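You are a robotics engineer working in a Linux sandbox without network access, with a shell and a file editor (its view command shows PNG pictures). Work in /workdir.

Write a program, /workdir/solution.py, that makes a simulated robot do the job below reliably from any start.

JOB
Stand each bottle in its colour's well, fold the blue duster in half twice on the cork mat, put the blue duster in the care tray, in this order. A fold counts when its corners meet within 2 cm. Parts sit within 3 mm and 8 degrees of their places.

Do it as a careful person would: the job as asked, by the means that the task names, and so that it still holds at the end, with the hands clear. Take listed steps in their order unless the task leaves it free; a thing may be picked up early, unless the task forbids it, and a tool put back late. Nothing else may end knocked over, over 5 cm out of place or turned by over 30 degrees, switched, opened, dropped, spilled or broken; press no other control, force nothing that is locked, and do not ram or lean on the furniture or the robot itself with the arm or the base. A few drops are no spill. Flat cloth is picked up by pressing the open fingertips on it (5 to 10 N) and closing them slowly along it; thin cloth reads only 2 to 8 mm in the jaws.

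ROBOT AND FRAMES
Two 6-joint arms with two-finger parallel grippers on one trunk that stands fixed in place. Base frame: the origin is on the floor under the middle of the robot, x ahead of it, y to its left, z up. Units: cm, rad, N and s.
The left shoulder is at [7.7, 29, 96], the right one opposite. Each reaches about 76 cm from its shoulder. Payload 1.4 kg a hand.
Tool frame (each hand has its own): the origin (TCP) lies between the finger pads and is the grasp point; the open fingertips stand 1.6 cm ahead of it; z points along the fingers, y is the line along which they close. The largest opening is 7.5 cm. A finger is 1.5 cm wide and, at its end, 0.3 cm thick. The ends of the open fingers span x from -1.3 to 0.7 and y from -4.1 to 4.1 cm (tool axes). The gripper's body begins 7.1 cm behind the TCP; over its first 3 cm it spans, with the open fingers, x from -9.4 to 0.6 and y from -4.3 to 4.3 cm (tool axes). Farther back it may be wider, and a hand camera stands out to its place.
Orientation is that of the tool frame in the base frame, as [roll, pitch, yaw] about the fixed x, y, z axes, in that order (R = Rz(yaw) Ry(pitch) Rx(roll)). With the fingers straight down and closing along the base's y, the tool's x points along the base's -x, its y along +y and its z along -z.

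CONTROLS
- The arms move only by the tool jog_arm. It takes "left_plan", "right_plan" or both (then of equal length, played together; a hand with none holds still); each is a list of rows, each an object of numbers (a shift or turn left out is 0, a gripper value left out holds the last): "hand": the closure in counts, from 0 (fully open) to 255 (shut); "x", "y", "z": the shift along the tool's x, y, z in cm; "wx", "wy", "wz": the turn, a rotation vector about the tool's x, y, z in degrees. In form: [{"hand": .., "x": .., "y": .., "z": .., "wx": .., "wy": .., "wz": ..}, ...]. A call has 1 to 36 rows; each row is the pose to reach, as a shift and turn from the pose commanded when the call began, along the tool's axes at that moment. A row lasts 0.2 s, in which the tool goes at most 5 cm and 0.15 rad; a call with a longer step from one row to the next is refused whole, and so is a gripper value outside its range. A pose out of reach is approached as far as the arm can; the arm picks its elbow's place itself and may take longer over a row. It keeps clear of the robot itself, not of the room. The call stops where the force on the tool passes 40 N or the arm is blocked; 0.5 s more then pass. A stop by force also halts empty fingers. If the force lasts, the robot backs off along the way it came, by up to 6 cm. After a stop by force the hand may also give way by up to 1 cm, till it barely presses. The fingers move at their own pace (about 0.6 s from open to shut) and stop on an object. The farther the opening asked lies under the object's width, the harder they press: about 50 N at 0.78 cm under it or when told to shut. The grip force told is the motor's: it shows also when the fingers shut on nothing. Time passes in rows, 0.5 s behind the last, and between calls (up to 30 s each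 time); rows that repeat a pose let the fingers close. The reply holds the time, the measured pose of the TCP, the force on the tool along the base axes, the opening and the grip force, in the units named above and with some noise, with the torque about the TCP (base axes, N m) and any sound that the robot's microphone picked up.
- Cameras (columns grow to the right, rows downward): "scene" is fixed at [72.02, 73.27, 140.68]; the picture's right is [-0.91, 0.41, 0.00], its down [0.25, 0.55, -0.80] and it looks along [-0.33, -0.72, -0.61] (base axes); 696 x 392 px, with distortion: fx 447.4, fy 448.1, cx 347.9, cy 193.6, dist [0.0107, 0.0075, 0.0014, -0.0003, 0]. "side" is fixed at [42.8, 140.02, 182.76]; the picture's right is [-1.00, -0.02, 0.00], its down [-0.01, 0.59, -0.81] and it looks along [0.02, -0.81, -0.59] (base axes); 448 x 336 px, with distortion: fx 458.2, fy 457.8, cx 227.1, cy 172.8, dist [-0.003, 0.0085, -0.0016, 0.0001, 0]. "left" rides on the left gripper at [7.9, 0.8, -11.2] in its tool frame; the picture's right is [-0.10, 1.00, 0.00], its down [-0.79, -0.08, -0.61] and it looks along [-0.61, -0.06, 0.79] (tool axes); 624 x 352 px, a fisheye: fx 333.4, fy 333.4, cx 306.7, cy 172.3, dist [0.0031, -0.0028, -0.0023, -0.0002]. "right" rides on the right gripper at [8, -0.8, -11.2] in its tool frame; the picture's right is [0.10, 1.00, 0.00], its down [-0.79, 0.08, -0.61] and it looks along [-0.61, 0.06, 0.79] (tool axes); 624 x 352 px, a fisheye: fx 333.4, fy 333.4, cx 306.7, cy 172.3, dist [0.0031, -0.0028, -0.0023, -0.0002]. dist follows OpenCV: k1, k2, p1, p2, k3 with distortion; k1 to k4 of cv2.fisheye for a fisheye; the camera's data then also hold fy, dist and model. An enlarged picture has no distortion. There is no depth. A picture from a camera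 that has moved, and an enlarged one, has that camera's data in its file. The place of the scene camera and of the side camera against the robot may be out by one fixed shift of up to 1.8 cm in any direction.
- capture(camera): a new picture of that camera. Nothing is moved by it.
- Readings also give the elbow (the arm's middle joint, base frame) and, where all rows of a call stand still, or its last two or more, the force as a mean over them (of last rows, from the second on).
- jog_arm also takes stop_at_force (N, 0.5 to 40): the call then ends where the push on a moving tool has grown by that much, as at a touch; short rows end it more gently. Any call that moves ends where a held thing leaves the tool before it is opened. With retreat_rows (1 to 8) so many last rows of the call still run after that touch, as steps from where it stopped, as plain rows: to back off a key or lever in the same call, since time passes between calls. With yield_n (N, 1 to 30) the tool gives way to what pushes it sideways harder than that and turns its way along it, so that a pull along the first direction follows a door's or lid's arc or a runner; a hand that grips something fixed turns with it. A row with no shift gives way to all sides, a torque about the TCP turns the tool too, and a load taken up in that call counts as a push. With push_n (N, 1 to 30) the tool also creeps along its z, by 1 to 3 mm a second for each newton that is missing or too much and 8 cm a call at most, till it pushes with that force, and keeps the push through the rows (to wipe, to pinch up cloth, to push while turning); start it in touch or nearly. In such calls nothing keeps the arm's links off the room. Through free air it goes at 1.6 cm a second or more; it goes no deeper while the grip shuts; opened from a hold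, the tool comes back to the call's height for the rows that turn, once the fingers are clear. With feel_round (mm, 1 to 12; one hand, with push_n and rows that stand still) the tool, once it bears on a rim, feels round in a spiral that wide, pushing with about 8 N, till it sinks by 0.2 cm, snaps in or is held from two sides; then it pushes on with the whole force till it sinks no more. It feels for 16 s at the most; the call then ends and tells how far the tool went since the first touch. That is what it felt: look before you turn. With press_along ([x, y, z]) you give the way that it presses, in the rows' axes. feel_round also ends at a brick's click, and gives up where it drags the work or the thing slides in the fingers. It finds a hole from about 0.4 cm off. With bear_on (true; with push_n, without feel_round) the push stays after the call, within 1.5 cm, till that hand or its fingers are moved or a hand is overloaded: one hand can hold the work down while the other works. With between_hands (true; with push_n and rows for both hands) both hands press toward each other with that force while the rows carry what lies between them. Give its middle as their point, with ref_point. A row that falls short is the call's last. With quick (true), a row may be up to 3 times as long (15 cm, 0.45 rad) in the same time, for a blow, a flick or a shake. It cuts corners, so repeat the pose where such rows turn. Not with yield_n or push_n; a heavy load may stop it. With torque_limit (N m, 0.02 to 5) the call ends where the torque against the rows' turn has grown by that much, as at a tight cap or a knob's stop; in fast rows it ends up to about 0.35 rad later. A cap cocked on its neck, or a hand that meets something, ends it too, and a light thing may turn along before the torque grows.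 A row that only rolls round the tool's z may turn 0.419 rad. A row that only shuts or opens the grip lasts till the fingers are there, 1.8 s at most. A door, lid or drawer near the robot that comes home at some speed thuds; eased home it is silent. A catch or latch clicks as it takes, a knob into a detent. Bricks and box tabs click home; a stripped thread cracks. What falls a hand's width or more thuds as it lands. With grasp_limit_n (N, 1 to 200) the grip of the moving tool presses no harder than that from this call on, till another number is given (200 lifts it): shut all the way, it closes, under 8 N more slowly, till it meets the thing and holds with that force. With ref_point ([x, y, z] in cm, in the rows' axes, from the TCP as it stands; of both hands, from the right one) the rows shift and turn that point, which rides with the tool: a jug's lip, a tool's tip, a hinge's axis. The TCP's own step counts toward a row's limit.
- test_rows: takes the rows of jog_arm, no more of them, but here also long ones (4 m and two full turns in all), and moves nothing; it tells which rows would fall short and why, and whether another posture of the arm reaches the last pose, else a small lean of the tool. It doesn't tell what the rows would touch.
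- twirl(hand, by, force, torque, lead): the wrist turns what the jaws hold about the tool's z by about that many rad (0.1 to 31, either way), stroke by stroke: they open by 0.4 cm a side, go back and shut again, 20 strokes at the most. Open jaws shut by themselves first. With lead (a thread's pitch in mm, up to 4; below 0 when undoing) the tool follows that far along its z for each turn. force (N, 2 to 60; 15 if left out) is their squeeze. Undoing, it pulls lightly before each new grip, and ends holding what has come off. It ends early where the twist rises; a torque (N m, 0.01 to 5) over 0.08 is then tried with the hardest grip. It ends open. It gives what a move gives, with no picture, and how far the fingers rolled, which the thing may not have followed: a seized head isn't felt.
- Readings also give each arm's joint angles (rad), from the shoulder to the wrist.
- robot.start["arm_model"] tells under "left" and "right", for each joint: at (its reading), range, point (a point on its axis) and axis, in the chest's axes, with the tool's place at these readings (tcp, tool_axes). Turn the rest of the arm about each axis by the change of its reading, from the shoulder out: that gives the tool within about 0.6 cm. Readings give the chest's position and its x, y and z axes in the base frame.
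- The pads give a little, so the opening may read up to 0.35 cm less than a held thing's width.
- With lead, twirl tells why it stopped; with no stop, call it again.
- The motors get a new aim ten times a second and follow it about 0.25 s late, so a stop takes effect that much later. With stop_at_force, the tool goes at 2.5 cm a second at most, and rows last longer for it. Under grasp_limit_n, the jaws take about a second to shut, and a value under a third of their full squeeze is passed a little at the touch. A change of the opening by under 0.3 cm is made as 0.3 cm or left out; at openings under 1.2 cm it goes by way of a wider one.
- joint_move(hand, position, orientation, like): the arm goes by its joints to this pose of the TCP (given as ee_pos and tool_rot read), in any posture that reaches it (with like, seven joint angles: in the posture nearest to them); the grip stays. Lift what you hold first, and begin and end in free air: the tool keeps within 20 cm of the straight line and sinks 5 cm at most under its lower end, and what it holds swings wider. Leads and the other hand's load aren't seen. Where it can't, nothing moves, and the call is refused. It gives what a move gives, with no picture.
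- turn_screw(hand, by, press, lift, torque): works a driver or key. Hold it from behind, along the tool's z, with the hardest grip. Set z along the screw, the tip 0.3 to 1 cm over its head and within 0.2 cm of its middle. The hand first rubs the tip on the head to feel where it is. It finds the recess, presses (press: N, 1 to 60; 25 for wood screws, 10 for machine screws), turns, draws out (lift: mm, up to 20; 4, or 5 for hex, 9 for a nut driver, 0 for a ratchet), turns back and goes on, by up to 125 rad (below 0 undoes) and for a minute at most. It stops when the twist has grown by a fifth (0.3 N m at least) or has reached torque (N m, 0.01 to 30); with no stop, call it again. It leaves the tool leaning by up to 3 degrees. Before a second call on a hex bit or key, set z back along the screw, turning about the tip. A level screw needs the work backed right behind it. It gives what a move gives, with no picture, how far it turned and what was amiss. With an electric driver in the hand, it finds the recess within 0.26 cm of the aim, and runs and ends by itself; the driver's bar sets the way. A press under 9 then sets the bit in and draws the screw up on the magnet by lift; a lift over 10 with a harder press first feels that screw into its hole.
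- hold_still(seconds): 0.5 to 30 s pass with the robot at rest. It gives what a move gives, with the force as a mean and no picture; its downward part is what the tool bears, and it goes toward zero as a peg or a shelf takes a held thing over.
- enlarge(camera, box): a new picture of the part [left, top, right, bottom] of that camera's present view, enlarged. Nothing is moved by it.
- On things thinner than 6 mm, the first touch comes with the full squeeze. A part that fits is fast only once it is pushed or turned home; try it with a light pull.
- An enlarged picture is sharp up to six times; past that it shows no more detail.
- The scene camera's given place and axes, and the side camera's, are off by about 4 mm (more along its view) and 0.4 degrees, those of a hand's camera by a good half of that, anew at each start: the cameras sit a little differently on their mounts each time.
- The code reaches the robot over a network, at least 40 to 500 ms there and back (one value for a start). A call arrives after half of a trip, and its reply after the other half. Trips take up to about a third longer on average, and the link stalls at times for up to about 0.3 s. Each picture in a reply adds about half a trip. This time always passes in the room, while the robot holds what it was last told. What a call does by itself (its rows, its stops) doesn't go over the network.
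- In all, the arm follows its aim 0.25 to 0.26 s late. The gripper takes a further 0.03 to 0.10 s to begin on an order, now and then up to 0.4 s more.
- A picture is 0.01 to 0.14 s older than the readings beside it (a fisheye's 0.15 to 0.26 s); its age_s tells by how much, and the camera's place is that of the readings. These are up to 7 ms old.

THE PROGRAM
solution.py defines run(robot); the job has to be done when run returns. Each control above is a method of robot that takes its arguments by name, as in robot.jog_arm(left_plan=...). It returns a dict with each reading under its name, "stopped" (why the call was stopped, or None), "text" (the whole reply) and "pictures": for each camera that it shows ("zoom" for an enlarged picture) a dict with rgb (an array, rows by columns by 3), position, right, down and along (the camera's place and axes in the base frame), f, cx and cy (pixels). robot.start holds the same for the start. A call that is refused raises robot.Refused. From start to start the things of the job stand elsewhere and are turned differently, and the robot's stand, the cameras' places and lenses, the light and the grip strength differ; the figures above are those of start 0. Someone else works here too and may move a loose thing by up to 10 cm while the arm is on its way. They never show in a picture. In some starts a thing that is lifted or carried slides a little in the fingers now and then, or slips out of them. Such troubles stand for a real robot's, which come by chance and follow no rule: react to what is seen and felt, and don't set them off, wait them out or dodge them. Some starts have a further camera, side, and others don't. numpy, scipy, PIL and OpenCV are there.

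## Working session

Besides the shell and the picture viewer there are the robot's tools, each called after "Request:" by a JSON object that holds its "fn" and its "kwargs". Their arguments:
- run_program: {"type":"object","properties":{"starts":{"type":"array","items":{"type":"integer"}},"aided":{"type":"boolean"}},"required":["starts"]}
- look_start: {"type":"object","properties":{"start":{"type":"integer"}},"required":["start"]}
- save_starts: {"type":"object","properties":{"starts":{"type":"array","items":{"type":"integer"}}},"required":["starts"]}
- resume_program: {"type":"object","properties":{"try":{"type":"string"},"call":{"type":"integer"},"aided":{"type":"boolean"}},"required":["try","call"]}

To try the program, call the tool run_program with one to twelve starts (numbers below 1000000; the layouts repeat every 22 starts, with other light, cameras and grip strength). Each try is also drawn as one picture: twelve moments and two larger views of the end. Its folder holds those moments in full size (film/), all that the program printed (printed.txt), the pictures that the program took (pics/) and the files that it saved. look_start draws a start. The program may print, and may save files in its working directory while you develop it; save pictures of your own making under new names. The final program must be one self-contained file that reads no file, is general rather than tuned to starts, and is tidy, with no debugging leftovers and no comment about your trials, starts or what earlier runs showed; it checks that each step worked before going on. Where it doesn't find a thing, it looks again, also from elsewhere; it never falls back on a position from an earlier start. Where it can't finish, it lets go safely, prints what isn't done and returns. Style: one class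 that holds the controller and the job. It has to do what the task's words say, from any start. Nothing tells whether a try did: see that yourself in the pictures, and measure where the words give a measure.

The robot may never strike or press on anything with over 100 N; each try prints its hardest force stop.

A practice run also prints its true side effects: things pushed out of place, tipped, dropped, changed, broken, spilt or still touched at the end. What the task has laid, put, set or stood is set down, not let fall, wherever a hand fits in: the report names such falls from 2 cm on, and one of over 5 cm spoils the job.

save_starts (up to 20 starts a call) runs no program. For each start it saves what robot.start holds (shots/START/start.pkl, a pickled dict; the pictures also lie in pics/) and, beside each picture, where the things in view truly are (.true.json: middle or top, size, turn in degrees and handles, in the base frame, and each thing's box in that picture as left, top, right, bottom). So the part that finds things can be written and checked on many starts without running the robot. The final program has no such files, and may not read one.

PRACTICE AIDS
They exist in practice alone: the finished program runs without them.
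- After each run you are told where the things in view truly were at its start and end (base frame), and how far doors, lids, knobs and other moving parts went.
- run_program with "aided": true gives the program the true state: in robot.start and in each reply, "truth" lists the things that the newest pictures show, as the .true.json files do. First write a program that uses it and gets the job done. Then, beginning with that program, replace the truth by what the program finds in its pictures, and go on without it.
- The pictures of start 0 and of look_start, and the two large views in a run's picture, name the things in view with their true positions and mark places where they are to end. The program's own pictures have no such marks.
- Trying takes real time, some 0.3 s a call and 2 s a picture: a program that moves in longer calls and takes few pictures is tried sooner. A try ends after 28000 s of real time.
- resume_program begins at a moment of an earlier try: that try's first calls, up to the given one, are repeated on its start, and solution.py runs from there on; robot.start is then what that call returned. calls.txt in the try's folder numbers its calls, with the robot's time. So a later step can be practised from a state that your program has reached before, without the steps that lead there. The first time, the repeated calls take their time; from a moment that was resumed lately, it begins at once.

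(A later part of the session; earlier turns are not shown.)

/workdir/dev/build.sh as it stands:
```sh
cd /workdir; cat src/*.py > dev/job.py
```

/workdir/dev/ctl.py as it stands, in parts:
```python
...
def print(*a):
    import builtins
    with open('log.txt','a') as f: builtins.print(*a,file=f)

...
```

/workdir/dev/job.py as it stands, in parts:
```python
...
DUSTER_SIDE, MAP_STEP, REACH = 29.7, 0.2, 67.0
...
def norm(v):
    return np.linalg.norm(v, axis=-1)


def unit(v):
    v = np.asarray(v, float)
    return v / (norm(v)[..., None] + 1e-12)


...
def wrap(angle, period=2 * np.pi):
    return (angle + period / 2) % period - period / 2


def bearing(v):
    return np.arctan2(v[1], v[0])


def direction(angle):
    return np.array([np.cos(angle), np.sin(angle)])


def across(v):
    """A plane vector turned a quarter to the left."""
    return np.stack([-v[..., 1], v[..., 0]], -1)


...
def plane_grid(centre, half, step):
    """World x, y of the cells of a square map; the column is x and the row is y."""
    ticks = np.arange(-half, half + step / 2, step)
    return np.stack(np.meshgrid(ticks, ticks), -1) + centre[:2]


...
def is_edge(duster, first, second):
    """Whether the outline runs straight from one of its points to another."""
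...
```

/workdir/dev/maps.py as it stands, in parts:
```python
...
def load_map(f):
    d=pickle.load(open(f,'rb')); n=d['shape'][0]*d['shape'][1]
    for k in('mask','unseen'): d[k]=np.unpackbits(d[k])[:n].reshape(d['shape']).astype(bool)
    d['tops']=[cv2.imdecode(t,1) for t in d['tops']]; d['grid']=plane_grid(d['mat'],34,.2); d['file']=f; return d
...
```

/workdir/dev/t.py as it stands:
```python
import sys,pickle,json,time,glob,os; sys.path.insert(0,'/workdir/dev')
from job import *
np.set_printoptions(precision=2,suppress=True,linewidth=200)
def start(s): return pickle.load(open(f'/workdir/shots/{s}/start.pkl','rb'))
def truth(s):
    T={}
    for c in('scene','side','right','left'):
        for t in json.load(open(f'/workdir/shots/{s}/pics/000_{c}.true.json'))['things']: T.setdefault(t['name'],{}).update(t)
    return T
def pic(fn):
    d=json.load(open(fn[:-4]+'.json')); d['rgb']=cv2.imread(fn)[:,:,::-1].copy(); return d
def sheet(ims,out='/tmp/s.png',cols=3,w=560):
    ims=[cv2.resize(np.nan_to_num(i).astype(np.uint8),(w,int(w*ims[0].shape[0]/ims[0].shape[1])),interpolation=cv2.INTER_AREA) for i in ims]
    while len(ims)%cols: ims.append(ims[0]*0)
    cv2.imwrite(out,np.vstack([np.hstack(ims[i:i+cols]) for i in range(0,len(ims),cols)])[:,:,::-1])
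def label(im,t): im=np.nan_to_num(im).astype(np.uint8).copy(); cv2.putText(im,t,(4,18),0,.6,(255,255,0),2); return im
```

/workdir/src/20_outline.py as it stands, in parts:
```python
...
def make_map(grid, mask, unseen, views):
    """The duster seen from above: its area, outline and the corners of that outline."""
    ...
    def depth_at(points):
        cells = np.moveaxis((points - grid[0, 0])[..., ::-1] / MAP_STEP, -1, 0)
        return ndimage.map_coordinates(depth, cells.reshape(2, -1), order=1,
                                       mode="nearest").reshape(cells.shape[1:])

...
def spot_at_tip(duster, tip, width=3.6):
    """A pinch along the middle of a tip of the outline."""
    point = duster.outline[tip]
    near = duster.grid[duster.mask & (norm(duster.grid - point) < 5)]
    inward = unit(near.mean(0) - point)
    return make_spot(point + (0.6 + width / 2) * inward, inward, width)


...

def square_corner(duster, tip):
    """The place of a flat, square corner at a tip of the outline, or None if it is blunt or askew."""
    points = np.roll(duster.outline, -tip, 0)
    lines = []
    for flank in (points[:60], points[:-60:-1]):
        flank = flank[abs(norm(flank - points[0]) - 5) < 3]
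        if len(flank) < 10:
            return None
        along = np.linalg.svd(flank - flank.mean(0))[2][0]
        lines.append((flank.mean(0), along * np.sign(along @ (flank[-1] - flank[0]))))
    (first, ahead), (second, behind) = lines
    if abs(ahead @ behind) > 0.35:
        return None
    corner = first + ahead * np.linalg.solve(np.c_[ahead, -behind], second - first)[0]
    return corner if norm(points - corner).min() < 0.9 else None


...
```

View /tmp/s.png

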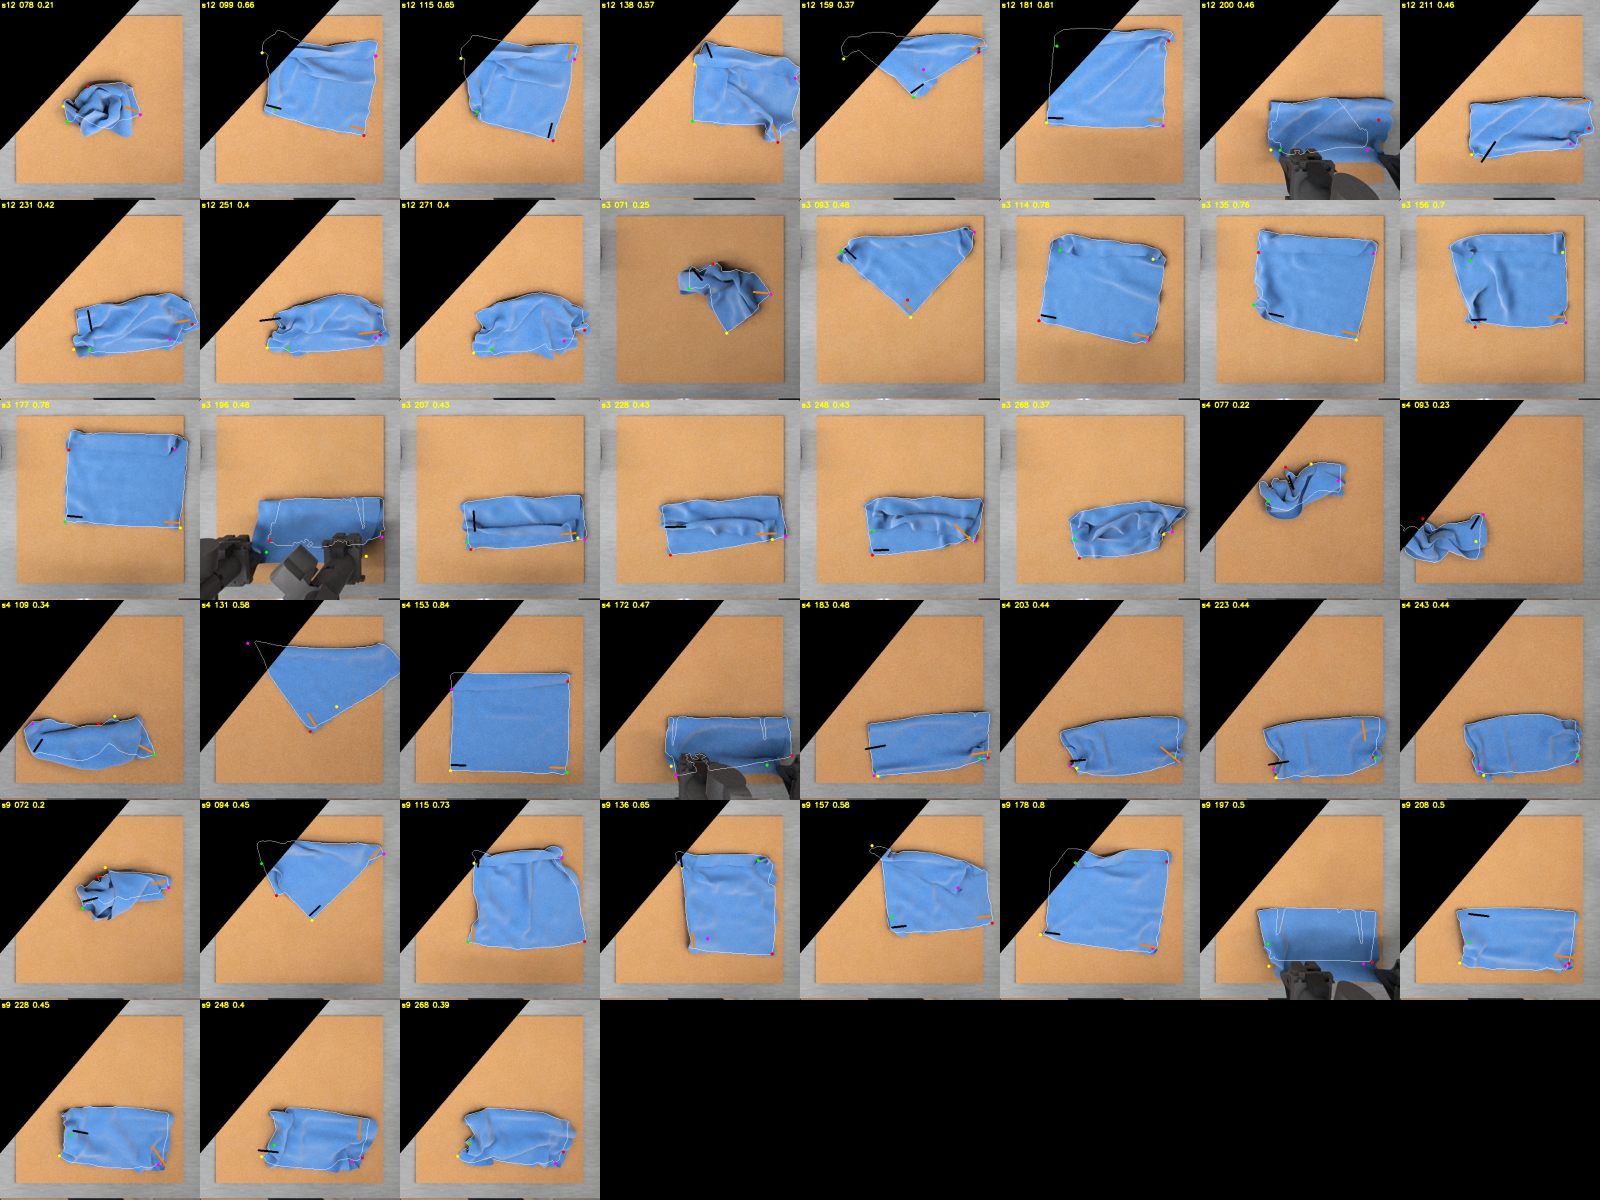

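```bash
cd /workdir; python - <<'E'
import re
s=open('src/20_outline.py').read()
i=s.index('def square_corner')
s=s[:i]+'''def fit_corner(votes, grid, guess, inward, radius=4.5, reach=2.0):
    """Fit a square corner to a map of votes, near a guess of its place and its bisector.

    Returns its place, its bisector and the share of the cells round it that disagree."""
    cells = plane_grid(np.zeros(2), radius, MAP_STEP)
    disc = (norm(cells) <= radius).astype(np.float32)
    seen = cv2.filter2D(abs(votes), -1, disc, borderType=cv2.BORDER_CONSTANT)
    near = (norm(grid - guess) < reach) & (seen > 0.3 * disc.sum())
    best = guess, inward, 1.0
    for angle in bearing(inward) + np.radians(np.arange(-21, 22, 3)) if near.any() else ():
        depth = np.minimum(cells @ direction(angle + np.pi / 4), cells @ direction(angle - np.pi / 4))
        wedge = disc * np.clip(depth / 0.15, -1, 1).astype(np.float32)
        wrong = (1 - cv2.filter2D(votes, -1, wedge, borderType=cv2.BORDER_CONSTANT)[near] / seen[near]) / 2
        if wrong.min() < best[2]:
            best = grid[near][wrong.argmin()], direction(angle), wrong.min()
    return best


def corner_of(duster, guess, inward, radius=4.5):
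    """The square corner of the duster's outline that is near a guess, as fit_corner gives it."""
    grid = plane_grid(guess, 7, MAP_STEP)
    return fit_corner(np.sign(duster.depth_at(grid)).astype(np.float32), grid, guess, inward, radius)
'''
open('src/20_outline.py','w').write(s)
E
sh dev/build.sh; cd dev; cat > fc.py <<'E'
from maps import *
R=[]
t0=time.time()
for f in sorted(glob.glob('/workdir/runs/01[68]*/map*.pkl')):
    d=load_map(f); m=make_map(d['grid'],d['mask'],d['unseen']&False,[])
    if m.area<0.55*DUSTER_SIDE**2 or d['corners'] is None: continue
    out=[]
    for t in m.tips:
        p=m.outline[t]
        if p[0]>m.middle[0]: continue
        c,b,w=corner_of(m,p,spot_at_tip(m,t).inward)
        k=d['corners']; i=norm(k[:,:2]-c).argmin(); off=k[i,:2]-c
        out.append((c,b,w)); R.append((w,norm(off),off@b,off@across(b)))
        if w<.06: print(f[14:-4],'%.2f'%(m.area/DUSTER_SIDE**2),'w%.3f'%w,'off %.1f %.1f'%(off@b,off@across(b)),'z%.1f'%(k[i,2]-d['mat'][2]),'ang',np.degrees(bearing(b)).round())
print(time.time()-t0)
E
python fc.py
```

```text
016_start10/map172 0.59 w0.017 off -0.3 -0.1 z0.5 ang -29.0
016_start10/map172 0.59 w0.013 off -0.3 -0.1 z0.1 ang 65.0
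016_start3/map132 0.68 w0.032 off 1.8 -0.2 z0.1 ang -35.0
016_start3/map132 0.68 w0.012 off 0.1 0.4 z0.1 ang 53.0
016_start3/map151 0.91 w0.056 off 3.3 -0.4 z0.1 ang -63.0
016_start3/map151 0.91 w0.059 off 4.2 3.0 z0.1 ang -21.0
016_start3/map151 0.91 w0.046 off 2.1 1.1 z0.1 ang 51.0
016_start4/map121 0.60 w0.013 off 0.1 -0.4 z0.1 ang -37.0
016_start4/map121 0.60 w0.029 off 2.9 1.4 z0.1 ang 67.0
016_start4/map141 0.64 w0.018 off 0.0 0.5 z0.8 ang -96.0
016_start4/map141 0.64 w0.017 off -0.1 -0.0 z0.8 ang 34.0
016_start4/map160 0.67 w0.023 off -0.2 0.4 z0.3 ang -51.0
016_start4/map160 0.67 w0.015 off -0.2 0.3 z0.3 ang 34.0
016_start8/map151 0.74 w0.035 off 1.8 0.2 z0.1 ang -46.0
016_start8/map151 0.74 w0.017 off 0.5 0.2 z1.2 ang 37.0
018_start12/map099 0.65 w0.017 off 3.0 -1.2 z0.1 ang -66.0
018_start12/map099 0.65 w0.015 off -0.1 0.1 z0.1 ang 35.0
018_start12/map115 0.63 w0.048 off 2.1 -2.1 z0.3 ang -63.0
018_start12/map115 0.63 w0.057 off 2.3 3.2 z0.3 ang -33.0
018_start12/map115 0.63 w0.013 off -0.2 0.0 z0.1 ang 30.0
018_start12/map181 0.79 w0.015 off 0.1 0.1 z0.6 ang -49.0
018_start12/map181 0.79 w0.017 off 0.1 -0.3 z0.4 ang 38.0
018_start14/map133 0.66 w0.025 off 0.1 -0.3 z0.1 ang -60.0
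018_start14/map133 0.66 w0.017 off -0.0 0.3 z0.9 ang 35.0
018_start14/map154 0.81 w0.013 off -0.1 0.1 z0.1 ang -30.0
018_start14/map154 0.81 w0.033 off 0.3 0.3 z-0.2 ang 55.0
018_start14/map175 0.76 w0.026 off 5.0 -0.2 z0.1 ang -39.0
018_start14/map175 0.76 w0.026 off 0.6 0.2 z1.6 ang 48.0
018_start14/map197 0.65 w0.014 off 1.5 -2.2 z1.5 ang -64.0
018_start14/map197 0.65 w0.018 off -0.2 0.1 z0.1 ang 40.0
018_start20/map094 0.59 w0.013 off 0.3 -0.3 z0.1 ang -64.0
018_start20/map094 0.59 w0.058 off 7.9 11.1 z0.1 ang 18.0
018_start20/map094 0.59 w0.039 off 11.4 3.6 z0.1 ang 48.0
018_start20/map116 0.64 w0.033 off 0.8 -1.3 z0.1 ang -42.0
018_start20/map116 0.64 w0.056 off 1.2 5.3 z0.1 ang -25.0
018_start20/map116 0.64 w0.045 off 6.7 8.0 z0.1 ang 19.0
018_start20/map116 0.64 w0.029 off 11.4 3.1 z0.1 ang 49.0
018_start3/map114 0.77 w0.019 off 0.2 0.1 z0.1 ang -57.0
018_start3/map114 0.77 w0.051 off 1.1 -1.7 z1.7 ang 22.0
018_start3/map135 0.74 w0.034 off -0.2 0.0 z0.4 ang -77.0
018_start3/map135 0.74 w0.015 off 0.1 0.1 z0.1 ang 34.0
018_start3/map156 0.69 w0.034 off 0.2 -1.3 z0.1 ang -36.0
018_start3/map156 0.69 w0.031 off -0.0 -0.1 z0.1 ang 50.0
018_start3/map177 0.77 w0.017 off -0.1 -0.0 z0.1 ang -48.0
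018_start3/map177 0.77 w0.015 off -0.2 -0.2 z0.6 ang 40.0
018_start4/map153 0.83 w0.011 off 0.1 -0.2 z0.1 ang -46.0
018_start4/map153 0.83 w0.014 off 0.1 -0.6 z0.2 ang 39.0
018_start9/map115 0.70 w0.012 off 0.0 -0.1 z0.1 ang -58.0
018_start9/map115 0.70 w0.015 off 0.2 0.4 z0.1 ang 54.0
018_start9/map136 0.62 w0.021 off 5.2 -1.3 z0.1 ang -48.0
018_start9/map136 0.62 w0.017 off 0.3 -0.1 z1.0 ang 41.0
018_start9/map157 0.56 w0.036 off 3.5 1.9 z0.1 ang -43.0
018_start9/map157 0.56 w0.019 off 0.2 0.2 z-0.2 ang 53.0
018_start9/map178 0.78 w0.025 off -0.4 0.3 z0.4 ang -62.0
018_start9/map178 0.78 w0.024 off 1.2 -0.3 z1.2 ang 38.0
1.872284173965454
```

```bash
cd /workdir/dev; cat > fc.py <<'E'
from maps import *
for f in sorted(glob.glob('/workdir/runs/01[68]*/map*.pkl')):
    d=load_map(f); m=make_map(d['grid'],d['mask'],d['unseen']&False,[])
    if m.area<0.55*DUSTER_SIDE**2 or d['corners'] is None: continue
    C={t:corner_of(m,m.outline[t],spot_at_tip(m,t).inward) for t in m.tips}
    for a,b in itertools.permutations(C,2):
        (p,u,w),(q,v,x)=C[a],C[b]; along=unit(p-q); e=-across(along)
        if max(w,x)<.04 and e[0]>.5 and (m.middle-p)@e>6 and norm(p-q)>22:
            k=d['corners']
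            print(f[14:-4],'w%.3f %.3f'%(w,x),'len %.1f'%norm(p-q),'ang %.0f %.0f'%(np.degrees(wrap(bearing(u)-bearing(e)+np.pi/4)),np.degrees(wrap(bearing(v)-bearing(e)-np.pi/4))),'off %.1f %.1f'%(norm(k[:,:2]-p).min(),norm(k[:,:2]-q).min()),is_edge(m,a,b))
E
python fc.py
```

```text
016_start10/map172 w0.017 0.013 len 29.0 ang -1 3 off 0.3 0.3 True
016_start3/map132 w0.032 0.012 len 27.9 ang 5 3 off 1.8 0.4 True
016_start4/map141 w0.018 0.017 len 26.4 ang -35 5 off 0.5 0.1 False
016_start4/map160 w0.023 0.015 len 27.5 ang 7 2 off 0.4 0.3 True
016_start8/map151 w0.035 0.017 len 27.1 ang 10 3 off 1.8 0.6 True
018_start12/map099 w0.017 0.015 len 26.2 ang -7 4 off 3.2 0.1 True
018_start12/map181 w0.015 0.017 len 29.0 ang -3 -5 off 0.1 0.4 True
018_start14/map133 w0.025 0.017 len 29.4 ang 0 5 off 0.3 0.3 True
018_start14/map154 w0.013 0.033 len 28.9 ang -1 -6 off 0.1 0.4 True
018_start14/map175 w0.026 0.026 len 24.2 ang 3 0 off 5.0 0.7 True
018_start14/map197 w0.014 0.018 len 25.5 ang -13 1 off 2.6 0.2 True
018_start20/map094 w0.013 0.039 len 29.6 ang -30 -8 off 0.4 12.0 False
018_start20/map116 w0.033 0.029 len 27.9 ang -9 -8 off 1.5 11.9 False
018_start3/map135 w0.034 0.015 len 27.1 ang -13 8 off 0.2 0.1 False
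018_start3/map156 w0.034 0.031 len 23.8 ang 8 4 off 1.3 0.1 True
018_start3/map177 w0.017 0.015 len 28.4 ang 0 -2 off 0.1 0.3 True
018_start4/map153 w0.011 0.014 len 29.0 ang 1 -4 off 0.2 0.6 True
018_start9/map115 w0.012 0.015 len 29.8 ang -14 9 off 0.1 0.4 False
018_start9/map157 w0.036 0.019 len 26.5 ang -3 3 off 4.0 0.3 True
018_start9/map178 w0.025 0.024 len 28.5 ang -8 2 off 0.5 1.2 True
```

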